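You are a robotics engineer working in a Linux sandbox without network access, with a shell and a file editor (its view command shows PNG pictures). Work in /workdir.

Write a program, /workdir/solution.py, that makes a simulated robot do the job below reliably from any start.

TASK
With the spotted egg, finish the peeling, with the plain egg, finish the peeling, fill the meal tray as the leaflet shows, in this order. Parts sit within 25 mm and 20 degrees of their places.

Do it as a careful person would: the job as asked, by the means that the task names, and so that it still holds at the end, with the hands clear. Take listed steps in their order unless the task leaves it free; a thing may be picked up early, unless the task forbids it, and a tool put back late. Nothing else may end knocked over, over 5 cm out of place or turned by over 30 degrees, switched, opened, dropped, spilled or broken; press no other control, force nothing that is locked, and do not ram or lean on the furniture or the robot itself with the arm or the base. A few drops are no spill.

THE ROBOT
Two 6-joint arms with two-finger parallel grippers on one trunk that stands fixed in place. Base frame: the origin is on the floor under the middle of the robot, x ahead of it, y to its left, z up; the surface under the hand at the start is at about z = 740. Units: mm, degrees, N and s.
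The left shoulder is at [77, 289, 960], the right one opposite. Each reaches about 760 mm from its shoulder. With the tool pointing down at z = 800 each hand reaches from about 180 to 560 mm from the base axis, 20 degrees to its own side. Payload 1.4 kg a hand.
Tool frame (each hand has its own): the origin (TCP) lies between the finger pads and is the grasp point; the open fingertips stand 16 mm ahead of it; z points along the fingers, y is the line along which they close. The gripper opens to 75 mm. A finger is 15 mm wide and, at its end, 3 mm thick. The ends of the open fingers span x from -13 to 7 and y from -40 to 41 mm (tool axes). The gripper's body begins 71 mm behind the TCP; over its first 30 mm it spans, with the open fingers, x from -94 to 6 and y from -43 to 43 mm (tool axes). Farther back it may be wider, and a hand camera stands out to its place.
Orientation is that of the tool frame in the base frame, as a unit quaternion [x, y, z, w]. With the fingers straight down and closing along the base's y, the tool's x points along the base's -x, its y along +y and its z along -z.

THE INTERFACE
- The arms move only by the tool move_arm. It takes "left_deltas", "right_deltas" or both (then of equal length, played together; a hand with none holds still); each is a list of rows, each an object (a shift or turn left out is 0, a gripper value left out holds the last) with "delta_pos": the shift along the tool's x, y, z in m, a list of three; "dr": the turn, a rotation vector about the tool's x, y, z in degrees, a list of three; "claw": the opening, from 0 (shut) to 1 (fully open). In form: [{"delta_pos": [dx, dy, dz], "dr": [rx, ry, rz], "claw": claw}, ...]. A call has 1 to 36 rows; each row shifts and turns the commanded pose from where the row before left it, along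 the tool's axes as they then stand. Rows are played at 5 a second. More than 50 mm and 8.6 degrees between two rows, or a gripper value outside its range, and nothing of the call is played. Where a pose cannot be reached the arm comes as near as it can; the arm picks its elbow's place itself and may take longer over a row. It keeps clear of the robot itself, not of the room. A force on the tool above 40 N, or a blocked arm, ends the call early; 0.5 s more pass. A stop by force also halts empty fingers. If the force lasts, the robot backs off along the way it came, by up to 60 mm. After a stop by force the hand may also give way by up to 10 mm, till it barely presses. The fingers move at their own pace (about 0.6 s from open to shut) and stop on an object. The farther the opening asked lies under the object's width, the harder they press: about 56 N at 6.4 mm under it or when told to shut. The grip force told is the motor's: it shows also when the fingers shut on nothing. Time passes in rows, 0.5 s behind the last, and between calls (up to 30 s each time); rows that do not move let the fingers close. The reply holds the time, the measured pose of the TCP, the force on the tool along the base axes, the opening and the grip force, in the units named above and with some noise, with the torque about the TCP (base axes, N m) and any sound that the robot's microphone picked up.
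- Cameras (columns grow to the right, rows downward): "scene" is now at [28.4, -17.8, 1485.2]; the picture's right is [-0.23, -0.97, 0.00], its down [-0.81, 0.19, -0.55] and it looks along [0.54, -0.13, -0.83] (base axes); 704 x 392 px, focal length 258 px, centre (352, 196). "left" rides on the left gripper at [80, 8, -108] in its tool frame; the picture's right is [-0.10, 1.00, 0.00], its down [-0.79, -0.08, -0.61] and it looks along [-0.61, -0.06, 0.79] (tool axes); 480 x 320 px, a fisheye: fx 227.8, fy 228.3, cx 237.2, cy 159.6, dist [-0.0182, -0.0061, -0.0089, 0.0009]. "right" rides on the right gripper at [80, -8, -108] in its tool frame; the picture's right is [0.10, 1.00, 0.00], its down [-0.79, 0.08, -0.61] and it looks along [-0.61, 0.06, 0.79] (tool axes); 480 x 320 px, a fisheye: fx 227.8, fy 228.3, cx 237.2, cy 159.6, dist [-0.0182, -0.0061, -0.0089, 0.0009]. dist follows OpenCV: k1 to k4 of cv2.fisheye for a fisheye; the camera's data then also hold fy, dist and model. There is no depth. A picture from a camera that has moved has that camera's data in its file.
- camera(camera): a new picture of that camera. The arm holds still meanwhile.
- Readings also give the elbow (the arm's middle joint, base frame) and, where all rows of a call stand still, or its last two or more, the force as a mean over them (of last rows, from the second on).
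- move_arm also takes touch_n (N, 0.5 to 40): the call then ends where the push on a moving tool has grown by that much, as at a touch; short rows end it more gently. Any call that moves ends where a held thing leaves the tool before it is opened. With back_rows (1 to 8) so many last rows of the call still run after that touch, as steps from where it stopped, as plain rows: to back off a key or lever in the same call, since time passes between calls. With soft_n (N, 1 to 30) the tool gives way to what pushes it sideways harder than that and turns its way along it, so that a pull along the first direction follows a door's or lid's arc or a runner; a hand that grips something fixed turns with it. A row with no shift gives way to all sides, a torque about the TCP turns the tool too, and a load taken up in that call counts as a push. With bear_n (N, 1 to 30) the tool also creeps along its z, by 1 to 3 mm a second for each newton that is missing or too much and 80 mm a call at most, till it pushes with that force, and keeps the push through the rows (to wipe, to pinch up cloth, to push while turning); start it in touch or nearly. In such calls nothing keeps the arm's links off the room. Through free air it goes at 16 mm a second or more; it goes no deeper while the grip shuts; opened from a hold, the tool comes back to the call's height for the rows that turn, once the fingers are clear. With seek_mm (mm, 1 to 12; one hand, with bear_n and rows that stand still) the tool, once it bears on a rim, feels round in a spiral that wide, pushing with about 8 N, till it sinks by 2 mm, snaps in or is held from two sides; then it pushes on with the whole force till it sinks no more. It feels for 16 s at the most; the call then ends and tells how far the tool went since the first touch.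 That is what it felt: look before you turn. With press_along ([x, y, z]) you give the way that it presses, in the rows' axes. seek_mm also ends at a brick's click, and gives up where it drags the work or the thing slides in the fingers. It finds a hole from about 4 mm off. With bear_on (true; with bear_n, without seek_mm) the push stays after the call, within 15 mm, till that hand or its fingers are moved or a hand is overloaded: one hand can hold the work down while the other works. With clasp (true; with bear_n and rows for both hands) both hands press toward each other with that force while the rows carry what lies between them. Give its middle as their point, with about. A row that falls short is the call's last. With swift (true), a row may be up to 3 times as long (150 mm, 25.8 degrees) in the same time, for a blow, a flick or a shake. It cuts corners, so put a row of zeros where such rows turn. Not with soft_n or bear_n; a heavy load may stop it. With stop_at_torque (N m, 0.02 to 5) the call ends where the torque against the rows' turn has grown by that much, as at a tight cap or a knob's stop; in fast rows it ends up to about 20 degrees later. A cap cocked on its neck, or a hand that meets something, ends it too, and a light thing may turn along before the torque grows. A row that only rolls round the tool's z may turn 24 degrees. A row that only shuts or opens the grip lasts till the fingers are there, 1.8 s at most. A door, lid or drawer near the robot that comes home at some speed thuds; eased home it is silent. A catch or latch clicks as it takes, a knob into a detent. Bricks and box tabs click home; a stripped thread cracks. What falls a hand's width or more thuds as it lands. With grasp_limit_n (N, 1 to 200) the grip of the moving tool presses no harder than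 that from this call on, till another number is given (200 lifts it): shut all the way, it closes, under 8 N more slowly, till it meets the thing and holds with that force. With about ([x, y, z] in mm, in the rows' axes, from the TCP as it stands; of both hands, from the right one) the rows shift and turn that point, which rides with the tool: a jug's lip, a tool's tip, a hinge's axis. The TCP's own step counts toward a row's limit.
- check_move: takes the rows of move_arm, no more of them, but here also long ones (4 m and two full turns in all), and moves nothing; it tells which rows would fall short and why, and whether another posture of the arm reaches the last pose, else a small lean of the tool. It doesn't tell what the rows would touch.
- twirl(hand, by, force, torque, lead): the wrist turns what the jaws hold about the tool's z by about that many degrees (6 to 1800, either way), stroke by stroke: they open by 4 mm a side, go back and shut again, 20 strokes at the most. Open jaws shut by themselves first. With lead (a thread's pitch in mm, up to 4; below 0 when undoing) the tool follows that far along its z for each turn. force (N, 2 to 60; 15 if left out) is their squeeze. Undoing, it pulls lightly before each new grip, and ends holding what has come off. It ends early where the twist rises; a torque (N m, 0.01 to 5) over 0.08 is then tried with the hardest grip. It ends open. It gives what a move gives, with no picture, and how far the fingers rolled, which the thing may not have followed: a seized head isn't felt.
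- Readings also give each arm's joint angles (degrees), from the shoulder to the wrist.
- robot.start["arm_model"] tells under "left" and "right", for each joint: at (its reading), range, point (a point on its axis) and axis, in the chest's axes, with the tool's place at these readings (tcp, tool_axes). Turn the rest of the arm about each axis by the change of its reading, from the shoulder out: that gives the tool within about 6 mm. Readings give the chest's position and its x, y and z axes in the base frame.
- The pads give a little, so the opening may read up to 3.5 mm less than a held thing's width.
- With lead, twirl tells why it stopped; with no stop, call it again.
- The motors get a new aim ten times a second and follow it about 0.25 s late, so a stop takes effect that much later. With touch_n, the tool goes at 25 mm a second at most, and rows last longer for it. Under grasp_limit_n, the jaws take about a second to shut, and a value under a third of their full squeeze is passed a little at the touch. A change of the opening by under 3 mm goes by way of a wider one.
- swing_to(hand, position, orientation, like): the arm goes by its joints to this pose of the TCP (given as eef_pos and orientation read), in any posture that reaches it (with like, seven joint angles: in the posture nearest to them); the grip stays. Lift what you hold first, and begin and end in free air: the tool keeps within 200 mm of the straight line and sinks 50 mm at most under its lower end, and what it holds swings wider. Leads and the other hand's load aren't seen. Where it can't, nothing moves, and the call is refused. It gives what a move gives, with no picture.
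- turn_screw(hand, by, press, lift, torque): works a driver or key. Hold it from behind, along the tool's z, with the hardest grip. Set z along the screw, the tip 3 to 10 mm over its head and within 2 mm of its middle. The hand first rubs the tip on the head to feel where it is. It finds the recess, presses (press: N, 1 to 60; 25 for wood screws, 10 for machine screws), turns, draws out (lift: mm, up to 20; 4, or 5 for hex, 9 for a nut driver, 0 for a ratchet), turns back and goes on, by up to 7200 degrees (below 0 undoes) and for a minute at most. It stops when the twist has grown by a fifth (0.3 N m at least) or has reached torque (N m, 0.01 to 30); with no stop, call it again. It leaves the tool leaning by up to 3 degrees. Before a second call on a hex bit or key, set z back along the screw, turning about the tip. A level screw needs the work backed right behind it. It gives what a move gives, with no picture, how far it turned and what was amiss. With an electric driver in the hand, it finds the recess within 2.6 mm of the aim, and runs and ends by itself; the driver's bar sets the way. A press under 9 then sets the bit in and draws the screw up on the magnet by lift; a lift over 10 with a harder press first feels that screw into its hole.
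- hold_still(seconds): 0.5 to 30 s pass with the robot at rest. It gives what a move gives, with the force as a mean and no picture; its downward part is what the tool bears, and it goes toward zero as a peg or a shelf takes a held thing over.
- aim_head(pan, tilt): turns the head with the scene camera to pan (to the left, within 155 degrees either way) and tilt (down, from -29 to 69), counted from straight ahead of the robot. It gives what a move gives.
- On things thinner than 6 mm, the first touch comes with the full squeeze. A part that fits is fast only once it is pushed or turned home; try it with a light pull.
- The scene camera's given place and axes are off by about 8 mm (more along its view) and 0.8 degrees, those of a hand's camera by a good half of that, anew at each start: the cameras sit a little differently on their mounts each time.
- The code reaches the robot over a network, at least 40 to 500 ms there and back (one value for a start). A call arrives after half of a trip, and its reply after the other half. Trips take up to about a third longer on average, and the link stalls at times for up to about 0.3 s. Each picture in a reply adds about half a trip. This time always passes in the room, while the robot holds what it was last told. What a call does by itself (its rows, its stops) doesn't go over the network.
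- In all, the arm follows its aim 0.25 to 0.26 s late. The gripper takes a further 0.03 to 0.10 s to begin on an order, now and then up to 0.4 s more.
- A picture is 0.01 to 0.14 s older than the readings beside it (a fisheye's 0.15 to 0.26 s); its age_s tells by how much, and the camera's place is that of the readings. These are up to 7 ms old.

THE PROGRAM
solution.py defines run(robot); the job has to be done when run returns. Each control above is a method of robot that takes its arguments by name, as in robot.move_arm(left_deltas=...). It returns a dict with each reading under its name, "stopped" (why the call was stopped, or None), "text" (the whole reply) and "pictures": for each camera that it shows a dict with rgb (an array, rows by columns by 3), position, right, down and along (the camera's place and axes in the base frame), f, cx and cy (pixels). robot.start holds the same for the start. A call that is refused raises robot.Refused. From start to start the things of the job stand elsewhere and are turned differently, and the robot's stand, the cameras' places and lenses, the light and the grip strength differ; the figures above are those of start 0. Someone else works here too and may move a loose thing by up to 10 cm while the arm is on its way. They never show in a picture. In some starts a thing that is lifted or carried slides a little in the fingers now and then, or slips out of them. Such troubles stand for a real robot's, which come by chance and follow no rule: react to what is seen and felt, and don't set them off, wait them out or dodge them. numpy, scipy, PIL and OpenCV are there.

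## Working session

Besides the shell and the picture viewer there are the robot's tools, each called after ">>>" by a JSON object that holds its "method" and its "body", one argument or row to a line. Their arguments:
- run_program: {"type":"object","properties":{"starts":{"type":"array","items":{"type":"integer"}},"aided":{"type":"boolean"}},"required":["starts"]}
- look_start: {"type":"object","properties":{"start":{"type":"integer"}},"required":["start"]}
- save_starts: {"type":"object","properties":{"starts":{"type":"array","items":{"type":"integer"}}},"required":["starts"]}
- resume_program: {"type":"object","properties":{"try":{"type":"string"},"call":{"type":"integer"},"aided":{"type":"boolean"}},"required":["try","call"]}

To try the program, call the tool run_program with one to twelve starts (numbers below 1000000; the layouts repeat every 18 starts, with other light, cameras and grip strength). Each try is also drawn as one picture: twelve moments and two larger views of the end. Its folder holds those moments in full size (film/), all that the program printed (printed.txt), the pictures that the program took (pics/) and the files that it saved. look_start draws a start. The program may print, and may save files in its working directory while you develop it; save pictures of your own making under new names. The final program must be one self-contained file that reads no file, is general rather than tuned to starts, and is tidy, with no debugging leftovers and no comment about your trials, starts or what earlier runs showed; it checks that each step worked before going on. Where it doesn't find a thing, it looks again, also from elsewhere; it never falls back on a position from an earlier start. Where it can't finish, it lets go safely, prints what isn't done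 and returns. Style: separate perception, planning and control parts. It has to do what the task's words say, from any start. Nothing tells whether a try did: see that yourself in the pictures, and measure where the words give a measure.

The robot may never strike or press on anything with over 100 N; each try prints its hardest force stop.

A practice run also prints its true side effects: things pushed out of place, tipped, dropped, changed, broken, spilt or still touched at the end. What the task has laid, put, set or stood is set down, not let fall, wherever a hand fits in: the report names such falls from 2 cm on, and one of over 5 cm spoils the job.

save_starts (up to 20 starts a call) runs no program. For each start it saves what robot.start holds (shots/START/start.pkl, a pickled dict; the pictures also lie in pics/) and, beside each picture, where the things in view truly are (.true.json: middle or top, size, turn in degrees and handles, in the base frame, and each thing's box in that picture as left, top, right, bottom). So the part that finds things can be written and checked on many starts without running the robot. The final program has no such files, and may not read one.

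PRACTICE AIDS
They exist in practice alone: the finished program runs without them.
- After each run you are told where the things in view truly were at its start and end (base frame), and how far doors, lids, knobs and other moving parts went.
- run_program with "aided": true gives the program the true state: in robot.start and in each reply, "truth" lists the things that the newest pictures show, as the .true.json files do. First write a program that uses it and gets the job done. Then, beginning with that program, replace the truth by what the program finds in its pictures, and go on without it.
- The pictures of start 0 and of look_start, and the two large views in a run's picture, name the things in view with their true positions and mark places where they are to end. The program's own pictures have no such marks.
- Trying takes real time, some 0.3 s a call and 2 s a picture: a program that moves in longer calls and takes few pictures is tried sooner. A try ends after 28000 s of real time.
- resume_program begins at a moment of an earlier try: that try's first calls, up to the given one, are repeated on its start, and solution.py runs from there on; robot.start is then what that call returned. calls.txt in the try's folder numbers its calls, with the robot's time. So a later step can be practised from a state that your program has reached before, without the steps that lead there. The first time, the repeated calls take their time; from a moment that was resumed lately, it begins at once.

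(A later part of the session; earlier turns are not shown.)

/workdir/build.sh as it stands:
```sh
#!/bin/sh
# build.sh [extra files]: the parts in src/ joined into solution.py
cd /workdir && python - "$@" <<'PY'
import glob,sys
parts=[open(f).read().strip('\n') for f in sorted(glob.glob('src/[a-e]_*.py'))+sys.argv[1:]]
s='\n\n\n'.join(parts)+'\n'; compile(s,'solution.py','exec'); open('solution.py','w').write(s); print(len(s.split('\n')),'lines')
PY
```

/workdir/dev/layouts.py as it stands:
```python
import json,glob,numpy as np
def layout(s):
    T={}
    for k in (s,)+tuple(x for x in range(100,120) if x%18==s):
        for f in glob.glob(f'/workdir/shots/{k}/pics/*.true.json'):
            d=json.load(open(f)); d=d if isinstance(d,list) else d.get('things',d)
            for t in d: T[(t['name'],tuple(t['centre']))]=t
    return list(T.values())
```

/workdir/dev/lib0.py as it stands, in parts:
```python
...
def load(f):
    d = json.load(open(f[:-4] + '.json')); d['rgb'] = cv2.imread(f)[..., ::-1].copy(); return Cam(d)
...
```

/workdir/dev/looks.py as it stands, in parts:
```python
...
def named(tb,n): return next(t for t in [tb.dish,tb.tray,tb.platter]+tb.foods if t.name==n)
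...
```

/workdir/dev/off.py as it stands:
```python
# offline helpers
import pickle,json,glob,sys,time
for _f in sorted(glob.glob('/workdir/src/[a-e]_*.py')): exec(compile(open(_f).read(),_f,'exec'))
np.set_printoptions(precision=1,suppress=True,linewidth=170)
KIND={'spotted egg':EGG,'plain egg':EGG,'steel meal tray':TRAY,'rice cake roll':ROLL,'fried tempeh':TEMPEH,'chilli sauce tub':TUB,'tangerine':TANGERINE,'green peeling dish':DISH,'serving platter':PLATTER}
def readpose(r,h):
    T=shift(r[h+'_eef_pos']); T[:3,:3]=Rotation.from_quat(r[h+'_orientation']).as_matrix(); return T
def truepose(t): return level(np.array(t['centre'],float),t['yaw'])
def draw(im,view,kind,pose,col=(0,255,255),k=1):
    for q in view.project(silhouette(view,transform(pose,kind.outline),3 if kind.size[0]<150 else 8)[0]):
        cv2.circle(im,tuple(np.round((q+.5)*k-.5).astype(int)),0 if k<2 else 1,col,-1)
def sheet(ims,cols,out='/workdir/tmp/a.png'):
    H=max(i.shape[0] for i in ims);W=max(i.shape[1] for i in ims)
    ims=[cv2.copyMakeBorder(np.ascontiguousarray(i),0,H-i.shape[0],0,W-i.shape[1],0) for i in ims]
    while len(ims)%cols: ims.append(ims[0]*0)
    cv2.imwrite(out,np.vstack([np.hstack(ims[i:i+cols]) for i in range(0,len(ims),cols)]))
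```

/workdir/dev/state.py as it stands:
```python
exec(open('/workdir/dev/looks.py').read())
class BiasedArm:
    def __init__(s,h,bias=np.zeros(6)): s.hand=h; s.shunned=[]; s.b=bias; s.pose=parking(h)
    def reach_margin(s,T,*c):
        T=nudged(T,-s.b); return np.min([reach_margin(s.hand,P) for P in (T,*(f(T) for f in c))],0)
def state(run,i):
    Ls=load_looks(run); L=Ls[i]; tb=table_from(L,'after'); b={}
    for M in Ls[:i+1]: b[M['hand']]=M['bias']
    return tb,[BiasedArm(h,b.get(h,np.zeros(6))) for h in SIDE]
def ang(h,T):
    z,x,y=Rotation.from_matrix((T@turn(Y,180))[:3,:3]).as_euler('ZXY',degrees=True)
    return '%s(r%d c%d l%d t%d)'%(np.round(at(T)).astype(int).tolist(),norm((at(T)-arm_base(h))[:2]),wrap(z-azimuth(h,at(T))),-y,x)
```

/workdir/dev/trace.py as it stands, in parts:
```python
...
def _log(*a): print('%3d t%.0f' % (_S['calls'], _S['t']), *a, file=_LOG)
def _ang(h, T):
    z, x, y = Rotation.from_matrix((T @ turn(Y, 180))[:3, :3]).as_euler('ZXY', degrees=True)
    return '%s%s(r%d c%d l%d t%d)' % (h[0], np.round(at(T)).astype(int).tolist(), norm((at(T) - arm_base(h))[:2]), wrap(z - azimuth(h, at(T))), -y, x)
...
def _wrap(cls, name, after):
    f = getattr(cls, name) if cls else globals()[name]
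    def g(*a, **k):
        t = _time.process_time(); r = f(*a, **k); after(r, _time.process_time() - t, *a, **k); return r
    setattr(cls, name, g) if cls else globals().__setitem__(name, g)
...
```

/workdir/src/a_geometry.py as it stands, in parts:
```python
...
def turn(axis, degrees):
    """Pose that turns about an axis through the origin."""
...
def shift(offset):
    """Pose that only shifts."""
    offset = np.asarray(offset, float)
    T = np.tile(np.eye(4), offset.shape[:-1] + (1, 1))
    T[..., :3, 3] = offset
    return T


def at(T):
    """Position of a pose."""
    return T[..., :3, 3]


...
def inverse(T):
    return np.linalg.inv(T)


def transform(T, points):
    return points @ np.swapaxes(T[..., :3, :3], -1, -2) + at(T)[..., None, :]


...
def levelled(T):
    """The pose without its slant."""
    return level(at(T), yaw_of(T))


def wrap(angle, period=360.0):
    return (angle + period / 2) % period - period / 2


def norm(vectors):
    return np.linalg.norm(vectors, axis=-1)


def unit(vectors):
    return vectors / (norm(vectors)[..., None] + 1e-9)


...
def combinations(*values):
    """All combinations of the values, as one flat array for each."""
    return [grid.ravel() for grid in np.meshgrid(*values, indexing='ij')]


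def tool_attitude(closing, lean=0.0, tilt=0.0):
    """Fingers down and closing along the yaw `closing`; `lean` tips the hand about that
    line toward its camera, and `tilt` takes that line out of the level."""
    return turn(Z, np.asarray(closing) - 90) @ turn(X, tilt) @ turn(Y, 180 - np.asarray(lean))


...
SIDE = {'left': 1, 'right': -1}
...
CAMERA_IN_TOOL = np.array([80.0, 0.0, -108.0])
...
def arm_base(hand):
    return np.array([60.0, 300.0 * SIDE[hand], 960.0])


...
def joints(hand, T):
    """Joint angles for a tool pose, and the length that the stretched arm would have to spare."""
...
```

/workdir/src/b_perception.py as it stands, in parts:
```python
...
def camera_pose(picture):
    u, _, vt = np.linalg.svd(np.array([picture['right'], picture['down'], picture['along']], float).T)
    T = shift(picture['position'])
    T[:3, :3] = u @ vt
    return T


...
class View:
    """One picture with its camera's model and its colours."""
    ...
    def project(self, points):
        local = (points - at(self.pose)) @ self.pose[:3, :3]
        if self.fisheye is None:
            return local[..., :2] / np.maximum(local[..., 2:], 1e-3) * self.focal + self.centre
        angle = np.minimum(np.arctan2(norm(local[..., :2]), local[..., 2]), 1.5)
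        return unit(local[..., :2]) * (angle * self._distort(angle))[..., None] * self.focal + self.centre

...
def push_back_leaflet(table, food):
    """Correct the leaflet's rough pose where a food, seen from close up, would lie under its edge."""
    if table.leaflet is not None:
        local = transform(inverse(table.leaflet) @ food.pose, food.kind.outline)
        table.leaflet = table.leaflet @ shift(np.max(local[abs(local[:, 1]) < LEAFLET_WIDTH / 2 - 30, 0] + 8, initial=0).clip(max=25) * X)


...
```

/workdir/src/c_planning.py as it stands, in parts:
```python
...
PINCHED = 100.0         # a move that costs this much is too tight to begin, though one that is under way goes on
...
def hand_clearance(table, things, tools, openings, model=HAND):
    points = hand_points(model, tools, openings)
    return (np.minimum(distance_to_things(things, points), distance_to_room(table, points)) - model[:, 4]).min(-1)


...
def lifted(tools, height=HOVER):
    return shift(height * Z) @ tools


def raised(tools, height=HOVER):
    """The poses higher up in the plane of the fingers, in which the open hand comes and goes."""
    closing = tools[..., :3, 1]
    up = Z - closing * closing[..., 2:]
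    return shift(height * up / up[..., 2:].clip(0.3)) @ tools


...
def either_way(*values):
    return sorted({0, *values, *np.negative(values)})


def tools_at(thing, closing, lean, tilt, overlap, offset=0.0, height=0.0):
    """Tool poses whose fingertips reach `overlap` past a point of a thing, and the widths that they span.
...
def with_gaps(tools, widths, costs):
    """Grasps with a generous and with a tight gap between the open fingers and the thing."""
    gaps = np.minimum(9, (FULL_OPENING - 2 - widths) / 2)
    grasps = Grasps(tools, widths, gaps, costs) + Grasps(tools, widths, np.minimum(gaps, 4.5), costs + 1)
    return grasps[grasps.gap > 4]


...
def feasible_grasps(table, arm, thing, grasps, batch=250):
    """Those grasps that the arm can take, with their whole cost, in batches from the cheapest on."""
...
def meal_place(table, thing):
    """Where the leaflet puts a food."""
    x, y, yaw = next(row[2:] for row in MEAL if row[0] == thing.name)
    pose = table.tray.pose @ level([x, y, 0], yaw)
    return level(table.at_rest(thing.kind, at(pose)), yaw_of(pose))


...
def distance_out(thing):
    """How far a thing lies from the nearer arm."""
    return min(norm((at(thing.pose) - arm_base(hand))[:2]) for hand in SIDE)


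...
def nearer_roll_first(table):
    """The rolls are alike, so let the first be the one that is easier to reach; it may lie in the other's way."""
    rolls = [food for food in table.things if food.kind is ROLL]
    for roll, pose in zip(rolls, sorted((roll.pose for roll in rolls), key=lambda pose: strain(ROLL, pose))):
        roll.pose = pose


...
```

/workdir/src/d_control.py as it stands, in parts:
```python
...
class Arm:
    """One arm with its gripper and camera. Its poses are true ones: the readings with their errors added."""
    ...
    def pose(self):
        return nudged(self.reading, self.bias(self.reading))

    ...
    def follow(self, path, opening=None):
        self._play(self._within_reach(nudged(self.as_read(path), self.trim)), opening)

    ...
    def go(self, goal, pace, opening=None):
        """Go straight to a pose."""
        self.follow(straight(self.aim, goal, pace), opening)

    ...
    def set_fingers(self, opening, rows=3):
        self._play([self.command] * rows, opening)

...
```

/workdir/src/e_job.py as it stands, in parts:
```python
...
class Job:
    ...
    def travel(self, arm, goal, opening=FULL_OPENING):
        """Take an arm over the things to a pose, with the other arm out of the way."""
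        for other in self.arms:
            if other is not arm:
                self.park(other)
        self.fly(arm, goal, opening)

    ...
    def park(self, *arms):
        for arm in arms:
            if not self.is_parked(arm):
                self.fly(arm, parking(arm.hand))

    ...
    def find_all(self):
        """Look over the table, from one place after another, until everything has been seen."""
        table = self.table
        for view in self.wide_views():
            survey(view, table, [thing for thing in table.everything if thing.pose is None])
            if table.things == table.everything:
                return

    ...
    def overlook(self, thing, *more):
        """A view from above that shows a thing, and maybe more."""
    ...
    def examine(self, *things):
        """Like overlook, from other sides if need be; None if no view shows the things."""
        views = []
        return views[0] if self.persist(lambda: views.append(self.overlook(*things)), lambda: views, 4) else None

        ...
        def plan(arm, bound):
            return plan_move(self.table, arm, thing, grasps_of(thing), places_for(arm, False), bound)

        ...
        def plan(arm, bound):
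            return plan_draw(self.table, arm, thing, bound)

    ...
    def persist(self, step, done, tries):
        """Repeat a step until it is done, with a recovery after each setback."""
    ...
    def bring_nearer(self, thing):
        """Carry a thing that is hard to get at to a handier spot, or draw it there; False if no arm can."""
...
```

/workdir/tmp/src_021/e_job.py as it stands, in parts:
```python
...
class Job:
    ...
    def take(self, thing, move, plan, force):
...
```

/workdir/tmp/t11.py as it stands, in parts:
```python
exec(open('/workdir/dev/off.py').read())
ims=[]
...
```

View /workdir/tmp/a.png

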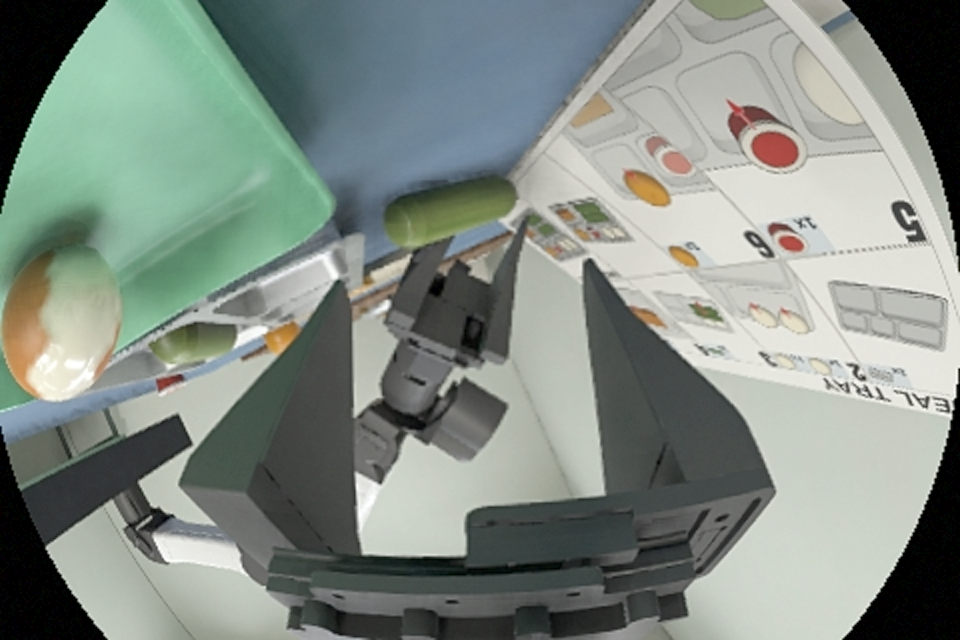

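```bash
cd /workdir && cat > dev/sideview.py <<'E'
def run(robot):
    np.set_printoptions(precision=1, suppress=True, linewidth=200)
    arm = Arm(robot, 'right'); take = arm._take
    def t(r): take(r); print('%.1f' % r['t'], at(arm.reading), r['right_joint angles'], r['right_ft_force'], r['right_torque'], r['stopped'])
    arm._take = t
    start = arm.reading; goal = raised(start, -27)
    print('free air, 40 higher')
    for h in (40, 20):
        arm.go(lifted(start, h), 8); arm.set_fingers(46.6, 2)
        print('down', h, at(lifted(goal, h)), joints('right', lifted(goal, h)))
        arm.go(lifted(goal, h), 9); arm.set_fingers(46.6, 1); arm.set_fingers(46.6, 1)
        print('up'); arm.go(lifted(start, h), 9)
    arm.go(start, 8)
    print('stepwise')
    for k in range(3, 34, 3):
        print(k, at(raised(start, -k)), end=' '); arm.follow(raised(start, -k)[None])
E
./build.sh dev/sideview.py
```

```text
2497 lines
```

>>> {"method": "resume_program", "body": {
  "try": "033_start89",
  "call": 70,
  "aided": true
}}

```text
start 89: the program crashed; ended at 174 s after 21 calls; force stops 1, the hardest at 40 N; side effects: none; picture: runs/035_start89/film.png
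truly, at the start (base frame, mm): spotted egg middle [540.0, 270.0, 765.0], turned -16.0 degrees; plain egg middle [535.0, 188.0, 765.0], turned 9.0 degrees; steel meal tray middle [538.0, -50.0, 753.0], turned -94.0 degrees; rice cake roll middle [514.0, -480.0, 758.0], turned -177.0 degrees; rice cake roll middle [708.0, -41.0, 758.0], turned 82.0 degrees; fried tempeh middle [567.0, -274.0, 753.0], turned -171.0 degrees; chilli sauce tub middle [300.0, -237.0, 754.0], turned -7.0 degrees; tangerine middle [457.0, -305.0, 767.0], turned -90.0 degrees; green peeling dish middle [540.0, 230.0, 755.0], turned -90.0 degrees; serving platter middle [565.0, -325.0, 747.0], turned -90.0 degrees
truly, at the end (base frame, mm): spotted egg middle [540.0, 270.0, 765.0], turned -16.0 degrees; plain egg middle [535.0, 188.0, 765.0], turned 9.0 degrees; steel meal tray middle [506.0, -46.0, 753.0], turned -98.0 degrees; rice cake roll middle [492.0, 6.0, 762.0], turned -97.0 degrees; rice cake roll middle [691.0, -25.0, 758.0], turned 140.0 degrees; fried tempeh middle [567.0, -274.0, 753.0], turned -171.0 degrees; chilli sauce tub middle [300.0, -237.0, 754.0], turned -7.0 degrees; tangerine middle [457.0, -305.0, 767.0], turned -90.0 degrees; leaflet middle [849.0, 15.0, 873.0], turned -90.0 degrees; serving platter middle [565.0, -325.0, 747.0], turned -90.0 degrees; green peeling dish middle [540.0, 230.0, 755.0], turned -90.0 degrees
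7.3] [1.1, 0.3, 2.8] [0.0, 0.15, 0.0] None
up
163.0 [694.3 -78.3 763.7] [15.9, 72.6, 0.0, 55.2, 5.7, 62.2, -77.4] [1.1, 1.8, -1.8] [-0.03, -0.01, 0.0] None
164.7 [698.1 -76.9 759. ] [15.9, 74.1, 0.0, 53.7, 4.9, 62.2, -77.3] [-3.7, -2.4, 2.4] [-0.04, 0.05, 0.04] None
stepwise
3 [700.  -73.6 756.7] 165.8 [700.9 -76.9 759.5] [15.8, 74.8, 0.0, 52.4, 5.3, 62.1, -77.3] [-2.4, -0.8, 1.2] [-0.01, 0.05, 0.0] None
6 [702.5 -73.5 753.7] 166.9 [705.  -76.6 759.1] [15.7, 75.9, 0.0, 50.2, 6.0, 62.0, -77.3] [-3.9, -1.6, 3.0] [-0.01, 0.08, 0.01] None
9 [705.1 -73.5 750.7] 168.0 [707.6 -75.1 759. ] [15.8, 76.9, 0.0, 48.3, 6.8, 61.9, -77.2] [-3.2, -1.7, 2.5] [-0.02, 0.06, 0.01] None
12 [707.6 -73.4 747.7] 169.1 [710.3 -74.2 758.9] [15.7, 78.0, 0.0, 46.3, 7.5, 61.7, -77.2] [-4.2, -1.9, 3.8] [-0.02, 0.12, 0.03] None
15 [710.2 -73.4 744.7] 170.4 [714.6 -73.7 758.6] [15.6, 79.5, 0.0, 43.3, 8.7, 61.5, -77.2] [-6.5, -2.2, 5.0] [0.01, 0.07, 0.02] None
18 [712.8 -73.4 741.7] 171.5 [717.3 -72.8 758.7] [15.6, 80.6, 0.0, 41.1, 9.6, 61.3, -77.1] [-5.9, -2.1, 4.3] [-0.03, 0.15, 0.03] None
21 [715.3 -73.3 738.7] 172.6 [720.8 -72.4 758.3] [15.5, 82.1, 0.0, 38.2, 10.9, 61.0, -77.1] [-5.3, -1.9, 4.5] [-0.02, 0.19, 0.03] None
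24 [717.9 -73.3 735.7] 173.9 [723.6 -72.4 759.6] [15.4, 83.1, 0.0, 36.0, 11.9, 60.9, -77.0] [0.0, -0.7, 1.2] [-0.02, 0.06, -0.06] stopped in row 1 (right hand): the force on the tool passed its limit at 40 N (the readings are from after the stop); the commanded pose is now the measured one
Traceback (most recent call last):
  File "solution.py", line 2496, in run
    print(k, at(raised(start, -k)), end=' '); arm.follow(raised(start, -k)[None])
                                              ~~~~~~~~~~^^^^^^^^^^^^^^^^^^^^^^^^^
  File "solution.py", line 1880, in follow
    self._play(self._within_reach(nudged(self.as_read(path), self.trim)), opening)
    ~~~~~~~~~~^^^^^^^^^^^^^^^^^^^^^^^^^^^^^^^^^^^^^^^^^^^^^^^^^^^^^^^^^^^^^^^^^^^^
  File "solution.py", line 1876, in _play
    raise Setback(f"the {self.hand} arm stopped: {reply['stopped'] or 'out of reach'}")
<run_path>.Setback: the right arm stopped: stopped in row 1 (right hand): the force on the tool passed its limit at 40 N (the readings are from after the stop); the commanded pose is now the measured one
```

```bash
cd /workdir && head -20 runs/035_start89/printed.txt | cut -c1-200; cat runs/035_start89/calls.txt | sed -n 66,76p; sed -n 66,74p runs/033_start89/calls.txt
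```

```text
free air, 40 higher
145.8 [696.1 -75.1 788.8] [16.2, 70.0, 0.0, 54.5, 8.5, 62.5, -76.9] [-0.1, 0.2, -0.7] [0.0, -0.03, 0.05] None
147.1 [696.1 -75.1 788.7] [16.2, 70.0, 0.0, 54.5, 8.5, 62.5, -76.9] [1.0, 0.4, -0.9] [0.02, -0.01, -0.02] None
down 40 [720.5 -73.3 772.7] (array([ 15.6,  81. ,  36.3,  15.3,  28. , -77.3]), np.float64(9.920862730507963))
149.2 [723.7 -72.6 779. ] [15.7, 81.0, 0.0, 35.3, 15.5, 62.1, -77.3] [-3.3, -0.9, 3.2] [0.03, 0.0, 0.0] None
150.3 [724.9 -72.3 781.1] [15.7, 81.0, 0.0, 34.9, 15.5, 62.1, -77.3] [1.1, 0.3, 0.8] [0.0, 0.0, 0.01] None
151.4 [724.8 -72.4 780.9] [15.7, 81.0, 0.0, 34.9, 15.5, 62.1, -77.3] [1.1, 1.2, 0.6] [0.05, 0.0, -0.01] None
up
153.5 [692.9 -78.5 781.7] [15.9, 70.4, 0.0, 54.6, 9.4, 62.3, -77.2] [-0.6, 0.1, 0.6] [-0.02, -0.02, -0.01] None
155.2 [698.  -76.9 779. ] [15.9, 71.4, 0.0, 54.4, 6.9, 62.3, -77.2] [-1.2, 0.0, 0.3] [0.0, 0.0, 0.02] None
156.5 [697.9 -76.9 778.9] [15.9, 71.4, 0.0, 54.4, 6.9, 62.3, -77.2] [-0.6, -0.5, 0.8] [-0.02, 0.03, 0.0] None
down 20 [720.5 -73.3 752.7] (array([ 15.6,  83.8,  35. ,  13.7,  28. , -77.3]), np.float64(8.842078746189202))
158.7 [719.8 -74.  750.8] [15.6, 84.2, 0.0, 34.4, 14.4, 62.2, -77.3] [-3.0, -0.6, 0.1] [0.01, 0.04, -0.03] None
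159.8 [725.1 -72.4 759.4] [15.6, 84.5, 0.0, 32.7, 14.4, 62.0, -77.3] [0.9, -0.2, 2.8] [-0.01, 0.12, -0.02] None
160.9 [725.1 -72.4 759.5] [15.6, 84.5, 0.0, 32.7, 14.3, 61.9, -77.3] [1.1, 0.3, 2.8] [0.0, 0.15, 0.0] None
up
163.0 [694.3 -78.3 763.7] [15.9, 72.6, 0.0, 55.2, 5.7, 62.2, -77.4] [1.1, 1.8, -1.8] [-0.03, -0.01, 0.0] None
164.7 [698.1 -76.9 759. ] [15.9, 74.1, 0.0, 53.7, 4.9, 62.2, -77.3] [-3.7, -2.4, 2.4] [-0.04, 0.05, 0.04] None
stepwise
3 [700.  -73.6 756.7] 165.8 [700.9 -76.9 759.5] [15.8, 74.8, 0.0, 52.4, 5.3, 62.1, -77.3] [-2.4, -0.8, 1.2] [-0.01, 0.05, 0.0] None
66 138.7 s move_arm
67 140.4 s move_arm
68 141.5 s move_arm
69 141.8 s camera
70 143.3 s move_arm
71 145.8 s move_arm
72 147.1 s move_arm
73 149.2 s move_arm
74 150.3 s move_arm
75 151.4 s move_arm
76 153.5 s move_arm
66 142.9 s move_arm
67 144.8 s move_arm
68 145.9 s move_arm
69 146.3 s camera
70 147.7 s move_arm
71 150.1 s move_arm
72 151.9 s move_arm
73 153.2 s move_arm
74 154.7 s move_arm
```

```bash
cd /workdir && cp -r src tmp/src_033 && cat > tmp/t12.py <<'E'
exec(open('/workdir/dev/plan.py').read()); _t=table_of
exec(open('/workdir/dev/state.py').read())
def skewed(thing,skews=(12,24,34),tilts=(10,20,28)):
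    closing, lean, tilt, overlap, offset = combinations(np.add.outer([90,270],either_way(*skews)).ravel(), np.r_[np.arange(-31,42,6),np.arange(44,54,1.5)], either_way(*tilts), [10,6], either_way(12,24,34,42))
    tools,w=tools_at(thing,closing,lean,tilt,overlap,offset,0*lean)
    d=abs((inverse(levelled(thing.pose))@tools)[:,:3,1]); w=(37+20*d[:,0])/np.hypot(d[:,1],d[:,2])
    sk=wrap(closing-90,180)
    return with_gaps(tools,w,(sk/15)**2+(offset/22)**2+((10-overlap)/6)**2)
def trial(s,d,dyaw,b):
    tb=_t(s); nearer_roll_first(tb); r=named(tb,'second roll'); f=named(tb,'first roll'); f.pose=meal_place(tb,f)
    for e in tb.eggs: e.pose=meal_place(tb,e)
    h=min(SIDE,key=lambda h:norm((at(r.pose)-arm_base(h))[:2])); out=unit((at(r.pose)-arm_base(h))*[1,1,0]) if s!=17 else X
    r.pose=shift(d*out)@r.pose@turn(Z,dyaw); push_back_leaflet(tb,r)
    arms=[BiasedArm(h,b) for h in SIDE]; g=skewed(r); t=time.time(); res=[]
    for a in arms:
        G=[x[x.cost<PINCHED] for _,x in feasible_grasps(tb,a,r,g)]; n=sum(len(x.cost) for x in G)
        if n:
            x=min((x[x.cost.argmin()] for x in G if len(x.cost)),key=lambda x:x.cost); loc=inverse(levelled(r.pose))@x.tool
            res.append('%s n%d %.1f %s skew %.0f off %.0f margin %.0f gap %.0f'%(a.hand[0],n,x.cost,ang(a.hand,x.tool),wrap(np.degrees(np.arctan2(loc[1,1],loc[0,1]))-90,180),loc[0,3],a.reach_margin(x.tool),x.gap))
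    print(s,'r%.0f'%distance_out(r),at(r.pose)[:2],'cpu%.1f'%(time.time()-t),*res)
b=np.array([0,0,9,2.5,-3,0])
for dx in (-40,-30,-20,-10,0,10,20,35,55): trial(17,dx,0,b)
for dx in (-20,0,20,40): trial(7,dx,0,b)
for s in (8,13,14):
    for dx in (-45,-30,-15,0,15): trial(s,dx,0,b)
E
python tmp/t12.py
```

```text
17 r661 [668. -41.] cpu2.5
17 r670 [678. -41.] cpu2.0
17 r679 [688. -41.] cpu1.6
17 r689 [698. -41.] cpu1.3
17 r698 [708. -41.] cpu1.2
17 r707 [718. -41.] cpu1.1
17 r716 [728. -41.] cpu1.0
17 r730 [743. -41.] cpu0.9
17 r749 [763. -41.] cpu0.8
7 r651 [657.6 -41.9] cpu3.0 l n205 7.5 [642, -14, 764](r661 c-13 l48 t0) skew 24 off -32 margin 17 gap 9
7 r671 [676. -34.] cpu1.8 l n86 9.8 [659, -7, 763](r673 c-14 l50 t10) skew 24 off -31 margin 17 gap 9
7 r691 [694.4 -26.1] cpu1.2 l n20 14.0 [673, 9, 764](r678 c-6 l50 t0) skew 34 off -41 margin 7 gap 7
7 r711 [712.7 -18.1] cpu1.2
8 r692 [ 752.  -292.5] cpu1.2
8 r707 [ 767.  -292.3] cpu1.0
8 r722 [ 782.  -292.2] cpu0.9
8 r737 [ 797. -292.] cpu0.8
8 r752 [ 812.  -291.8] cpu1.0
13 r695 [ 755.  -306.6] cpu1.4
13 r710 [ 770.  -306.7] cpu1.1
13 r725 [ 785.  -306.9] cpu0.9
13 r740 [ 800. -307.] cpu0.9
13 r755 [ 815.  -307.1] cpu0.9
14 r706 [ 762.2 -370.5] cpu1.4 r n16 9.6 [731, -379, 764](r675 c14 l48 t-10) skew -12 off 32 margin 6 gap 9
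14 r721 [ 777.2 -372. ] cpu1.2 r n4 12.3 [729, -387, 764](r674 c15 l48 t-10) skew -12 off 50 margin 7 gap 9
14 r736 [ 792.1 -373.5] cpu1.0
14 r751 [ 807. -375.] cpu0.8
14 r766 [ 821.9 -376.5] cpu0.9
```

```bash
cd /workdir && cat > dev/scoopwatch.py <<'E'
def _work(self):
    from PIL import Image
    table = self.table; left, right = self.arms
    self.find_all(); self.examine(table.tray); nearer_roll_first(table); roll = table.foods[3]
    self.overlook(roll); self.park(*self.arms)
    aim = at(roll.pose); eye = aim + 190 * roll.pose[:3, 0] * np.sign(roll.pose[1, 0]) + 25 * Z
    x, y, z, a, l, t = combinations(np.arange(600, 720, 15), np.arange(60, 220, 20), [785, 800, 815], np.arange(-120, -30, 10), [25, 35, 45, 55], np.arange(-45, 46, 15))
    T = shift(np.c_[x, y, z]) @ tool_attitude(90 + a, l, t); T = T[reach_margin('left', T) > 8]
    cam = transform(T, CAMERA_IN_TOOL[None])[:, 0]; d = np.einsum('nij,ni->nj', T[:, :3, :3], unit(aim - cam))
    cost = norm((cam - eye) * [1, .3, 1]) + 200 * norm(d - unit(np.array([-.3, 0, .95]))); T = T[np.argsort(cost)[:600]]
    T = T[hand_clearance(table, table.things, T, np.full(len(T), 75.)) > 14][0]
    _log('observer', _ang('left', T), transform(T, CAMERA_IN_TOOL[None])[0]); self.travel(left, T); self.arms = [right]
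    def snap(tag):
        p = self.robot.camera(camera='left')['pictures']['left']; n = _S['snap'] = _S.get('snap', 0) + 1
        Image.fromarray(np.asarray(p['rgb'])[..., :3]).save('side%02d_%s.png' % (n, tag)); _pickle.dump((p, right.pose, right.opening, roll.pose), open('side%02d.pkl' % n, 'wb'))
    for name in ('come_down', 'rest_on_floor', 'grip'): _wrap(Arm, name, lambda r, t, *a, name=name: snap(name))
    self.persist(lambda: self.bring_nearer(roll), lambda: distance_out(roll) < 640, 4)
    self.arms = [left, right]
Job.work = _work
E
./build.sh dev/trace.py dev/scoopwatch.py
```

```text
2596 lines
```

>>> {"method": "run_program", "body": {
  "starts": [71,89],
  "aided": true
}}

```text
start 71: the program ran to its end; ended at 44 s after 12 calls; force stops 0; side effects: none; picture: runs/036_start71/film.png
truly, at the start (base frame, mm): spotted egg middle [540.0, 270.0, 765.0], turned -16.0 degrees; plain egg middle [535.0, 188.0, 765.0], turned 9.0 degrees; steel meal tray middle [538.0, -49.0, 753.0], turned -94.0 degrees; rice cake roll middle [514.0, -480.0, 758.0], turned -177.0 degrees; rice cake roll middle [708.0, -40.0, 758.0], turned 82.0 degrees; fried tempeh middle [567.0, -274.0, 753.0], turned -171.0 degrees; chilli sauce tub middle [300.0, -236.0, 754.0], turned -7.0 degrees; tangerine middle [457.0, -305.0, 767.0], turned -90.0 degrees; green peeling dish middle [540.0, 230.0, 755.0], turned -90.0 degrees; serving platter middle [565.0, -325.0, 747.0], turned -90.0 degrees
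truly, at the end (base frame, mm): spotted egg middle [540.0, 270.0, 765.0], turned -16.0 degrees; plain egg middle [535.0, 188.0, 765.0], turned 9.0 degrees; steel meal tray middle [538.0, -49.0, 753.0], turned -94.0 degrees; rice cake roll middle [514.0, -480.0, 758.0], turned -177.0 degrees; rice cake roll middle [708.0, -40.0, 758.0], turned 82.0 degrees; fried tempeh middle [567.0, -274.0, 753.0], turned -171.0 degrees; chilli sauce tub middle [300.0, -236.0, 754.0], turned -7.0 degrees; tangerine middle [457.0, -305.0, 767.0], turned -90.0 degrees; leaflet middle [849.0, 16.0, 873.0], turned -90.0 degrees; green peeling dish middle [540.0, 230.0, 755.0], turned -90.0 degrees; serving platter middle [565.0, -325.0, 747.0], turned -90.0 degrees
ad(path), self.trim)), opening)
    ~~~~~~~~~~^^^^^^^^^^^^^^^^^^^^^^^^^^^^^^^^^^^^^^^^^^^^^^^^^^^^^^^^^^^^^^^^^^^^
  File "solution.py", line 2572, in _play
    try: _play0(s, commands, *a, **k)
         ~~~~~~^^^^^^^^^^^^^^^^^^^^^^
  File "solution.py", line 1876, in _play
    raise Setback(f"the {self.hand} arm stopped: {reply['stopped'] or 'out of reach'}")
<run_path>.Setback: the left arm stopped: stopped in row 36 (left hand): the arm was blocked; the commanded pose is now the measured one

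start 89: the program ran to its end; ended at 151 s after 68 calls; force stops 0; side effects: none; picture: runs/036_start89/film.png
truly, at the start (base frame, mm): spotted egg middle [540.0, 270.0, 765.0], turned -16.0 degrees; plain egg middle [535.0, 188.0, 765.0], turned 9.0 degrees; steel meal tray middle [538.0, -50.0, 753.0], turned -94.0 degrees; rice cake roll middle [514.0, -480.0, 758.0], turned -177.0 degrees; rice cake roll middle [708.0, -41.0, 758.0], turned 82.0 degrees; fried tempeh middle [567.0, -274.0, 753.0], turned -171.0 degrees; chilli sauce tub middle [300.0, -237.0, 754.0], turned -7.0 degrees; tangerine middle [457.0, -305.0, 767.0], turned -90.0 degrees; green peeling dish middle [540.0, 230.0, 755.0], turned -90.0 degrees; serving platter middle [565.0, -325.0, 747.0], turned -90.0 degrees
truly, at the end (base frame, mm): spotted egg middle [540.0, 270.0, 765.0], turned -16.0 degrees; plain egg middle [535.0, 188.0, 765.0], turned 9.0 degrees; steel meal tray middle [538.0, -50.0, 753.0], turned -94.0 degrees; rice cake roll middle [514.0, -480.0, 758.0], turned -177.0 degrees; rice cake roll middle [642.0, -331.0, 762.0], turned 58.0 degrees; fried tempeh middle [567.0, -274.0, 753.0], turned -171.0 degrees; chilli sauce tub middle [300.0, -237.0, 754.0], turned -7.0 degrees; tangerine middle [457.0, -305.0, 767.0], turned -90.0 degrees; serving platter middle [565.0, -325.0, 747.0], turned -90.0 degrees; green peeling dish middle [540.0, 230.0, 755.0], turned -90.0 degrees
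Setback: the right arm stopped: stopped in row 2 (right hand): the held thing left the tool; the commanded pose is now the measured one
Setback: the right arm stopped: stopped in row 1 (right hand): the held thing left the tool; the commanded pose is now the measured one
Not done: the spotted egg is not peeled; the plain egg is not peeled; the spotted egg is not in its place; the plain egg is not in its place; the first roll is not in its place; the second roll is not in its place; the tempeh is not in its place; the tub is not in its place; the tangerine is not in its place.
```

```bash
cd /workdir && grep -v "plan cpu.* None\|relay" runs/036_start89/trace.txt | sed -n '2,40p' | cut -c1-200; tail -3 runs/036_start71/moves.txt | cut -c1-250; grep observer runs/036_start71/trace.txt; cat > dev/side.py <<'E'
exec(open('/workdir/dev/off.py').read())
ims=[]
for run in sys.argv[2:]:
  for f in sorted(glob.glob(f'/workdir/runs/{run}/side*.png')):
    p,tool,op,roll=pickle.load(open(f[:f.rindex('_')].replace('_come','').replace('_rest_on','')+'.pkl','rb')); v=View(p,camera_pose(p))
    if not ims or f.split('/')[-1].startswith('side01'): c=v.project(at(roll)+10*Z); up=unit(v.project(at(roll)+30*Z)-c)
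    k=4; M=cv2.getRotationMatrix2D(tuple(map(float,c)),float(np.degrees(np.arctan2(up[0],-up[1]))),k); M[:,2]+=np.array([240,170])-c
    im=cv2.warpAffine(cv2.imread(f),M,(480,300),flags=cv2.INTER_CUBIC); im=((im/255.)**.6*255).astype(np.uint8)
    cv2.putText(im,run[-2:]+' '+f.split('/')[-1][4:-4]+' %.1f'%op,(3,14),0,.5,(0,255,255),1); ims.append(im)
sheet(ims,int(sys.argv[1]))
E
python dev/side.py 3 036_start89
```

```text
  6 t15 look#0 r[493, -68, 875](r491 c0 l18 t0) bias [ 1.5  1.6 -3. ] by [ 1.5  1.6 -3. ] tray(0,-3,0;3) cpu0.9
  9 t20 look#1 r[615, -72, 858](r599 c0 l39 t1) bias [ 9.4  2.3 -2.5] by [3.6 1.  0.4] tray(4,-8,0;3) seco(5,1,-0;2) cpu0.9
 10 t27 observer l[690, 60, 815](r674 c-79 l54 t45) [715.8 191.9 812.5]
 12 t37 plan cpu0.9 16.8 r[702, -47, 772](r690 c52 l38 t-42) -> r[598, -349, 777](r540 c20 l36 t-34) gap5
 15 t46 look#2 r[654, -35, 828](r650 c50 l37 t-41) bias [11.2  2.4 -2.3] by [-0.2  0.   0. ] seco(9,3,-0;2) cpu0.5
 18 t51 look#3 r[654, -60, 828](r640 c61 l24 t-42) bias [ 9.9  2.8 -2.7] by [-0.4  0.5 -0.3] tray(9,-9,0;2) seco(9,-0,-0;2) cpu0.9
 22 t58 look#4 r[681, -58, 801](r666 c62 l27 t-41) bias [10.3  2.7 -2.7] by [-0.  0.  0.] seco(10,0,-0;2) cpu0.3
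 24 t62 down r[710, -58, 778](r693 c62 l28 t-42) miss [ 3.1  0.9  5.9  0.3 -0.3  0. ]
 27 t65 rested r[713, -56, 773](r696 c62 l29 t-44) miss [ 6.   2.6  1.   0.9 -2.2 -0. ] aim [ -6.   -2.6 -18.7]
 29 t69    >> ['stopped in row 2 (right hand): the held thing left the tool; the commanded pose is now the measured one']
 29 t69 SETBACK the right arm stopped: stopped in row 2 (right hand): the held thing left the tool; the commanded pose is now the measured one
 30 t70    >> ['stopped in row 1 (right hand): the held thing left the tool; the commanded pose is now the measured one']
 30 t70 SETBACK the right arm stopped: stopped in row 1 (right hand): the held thing left the tool; the commanded pose is now the measured one
 34 t77 let go 10.0
 34 t77 plan cpu0.6 20.5 r[706, -71, 772](r685 c64 l28 t-41) -> r[582, -359, 777](r525 c30 l27 t-34) gap5
 37 t80 look#5 r[657, -61, 833](r642 c61 l28 t-42) bias [10.5  2.7 -2.7] by [ 0.1 -0.1  0. ] tray(10,-8,0;2) seco(9,1,-0;2) cpu0.9
 41 t96 look#6 r[667, -57, 834](r653 c-110 l-12 t52) bias [14.   2.3 -2.8] by [ 0.4 -0.   0. ] seco(5,5,-0;3) cpu0.2
 45 t102 look#7 r[696, -72, 801](r675 c-108 l-12 t52) bias [14.   2.1 -2.9] by [ 0.1 -0.  -0. ] seco(6,2,-0;3) cpu0.2
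 47 t107 down r[732, -76, 771](r708 c-106 l-12 t51) miss [-1.5  0.2 -1.6  0.   0.8  0.6]
 49 t109 rested r[738, -74, 769](r715 c-106 l-13 t52) miss [ 5.3  2.  -3.8  0.9 -0.8  0.9] aim [ -5.3  -2.  -17.8]
 52 t113 grip 30 r[740, -74, 765](r716 c-106 l-13 t53) opening 35.2 force 27.5
 57 t122 look#8 r[608, -353, 818](r550 c-109 l-10 t42) bias [14.7  0.5 -3.5] by [ 3.3 -0.  -0. ] temp(1,3,0;2) held seco(1,5,2;7) [ 0.4  0.2  3.7 -0.5  6.6 -0.9] cpu0.4
 63 t134 let go 50.7
 65 t135 look#9 r[587, -330, 842](r527 c-116 l-10 t39) bias [14.8  1.5 -4. ] by [ 0.2  0.9 -0.4] plat(4,6,0;2) seco(4,9,-0;3) temp(1,6,0;3) cpu0.7
 68 t150 end pics 16 cpu 20
9 1 r[654, -71, 854](r636 c0 l40 t0) cmd-read [-0.6  1.5 -4.8 -0.2  0.2 -0. ] trim [0. 0. 0. 0. 0. 0.] open 74.8 F [-0.1, 0.1, -0.4] j [21.0, 66.5, 0.0, 37.1, 36.1, 89.8, -0.1]
11 26 r[262, -471, 979](r264 c5 l0 t0) cmd-read [-2.   0.9  1.1 -0.1  0.3 -0.2] trim [0. 0. 0. 0. 0. 0.] open 74.8 F [-0.1, -0.4, 0.3] j [-39.6, 7.8, 0.0, 96.4, 75.7, 89.7, -4.8]
12 37 l[676, 67, 793](r658 c-88 l45 t40) cmd-read [10.4 -5.7 21.4 -1.  -4.2 -0.8] trim [0. 0. 0. 0. 0. 0.] open 75.1 F [2.0, -0.6, 0.0] j [12.2, 87.9, 0.0, 17.8, 43.7, 41.0, -98.5]
 11 t36 observer l[690, 60, 815](r674 c-89 l45 t45) [722.3 189.7 829. ]
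    _log('observer', _ang('left', T), transform(T, CAMERA_IN_TOOL[None])[0]); self.travel(left, T); self.arms = [right]
```

View /workdir/tmp/a.png

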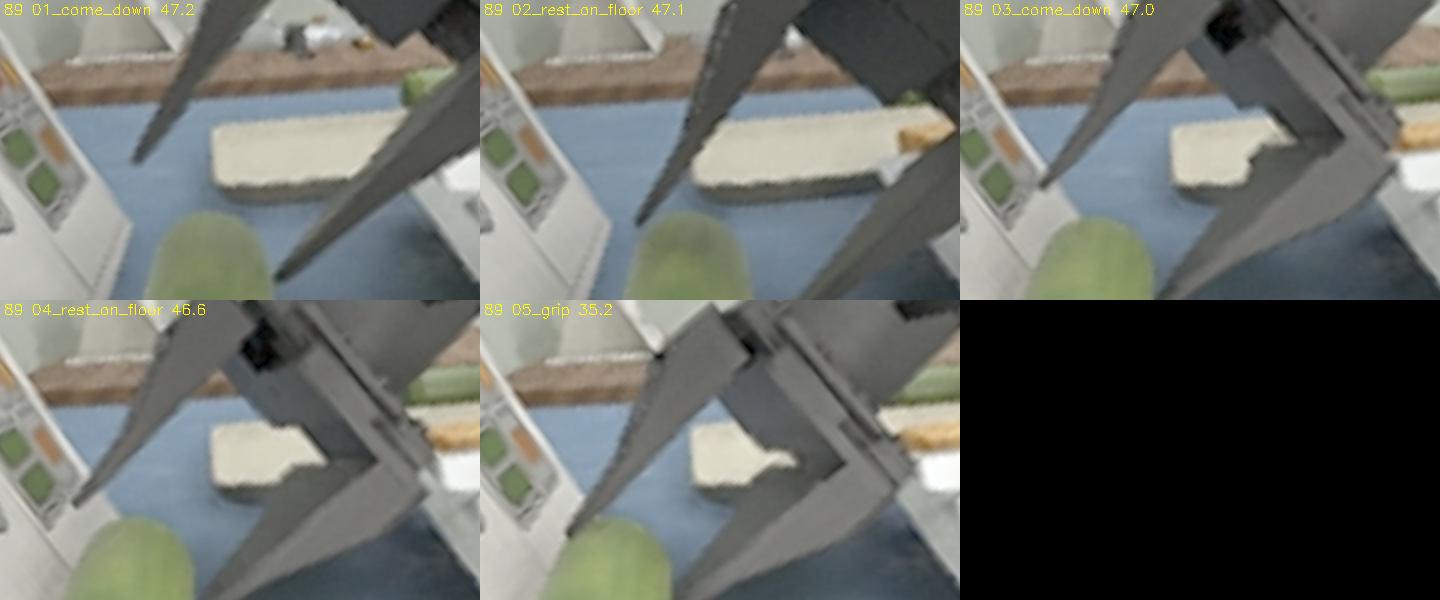

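```bash
cd /workdir && sed -i 's/np.array(\[240,170\])-c/np.array([200,50])-c/' dev/side.py && python dev/side.py 3 036_start89
```

```text
(no output)
```

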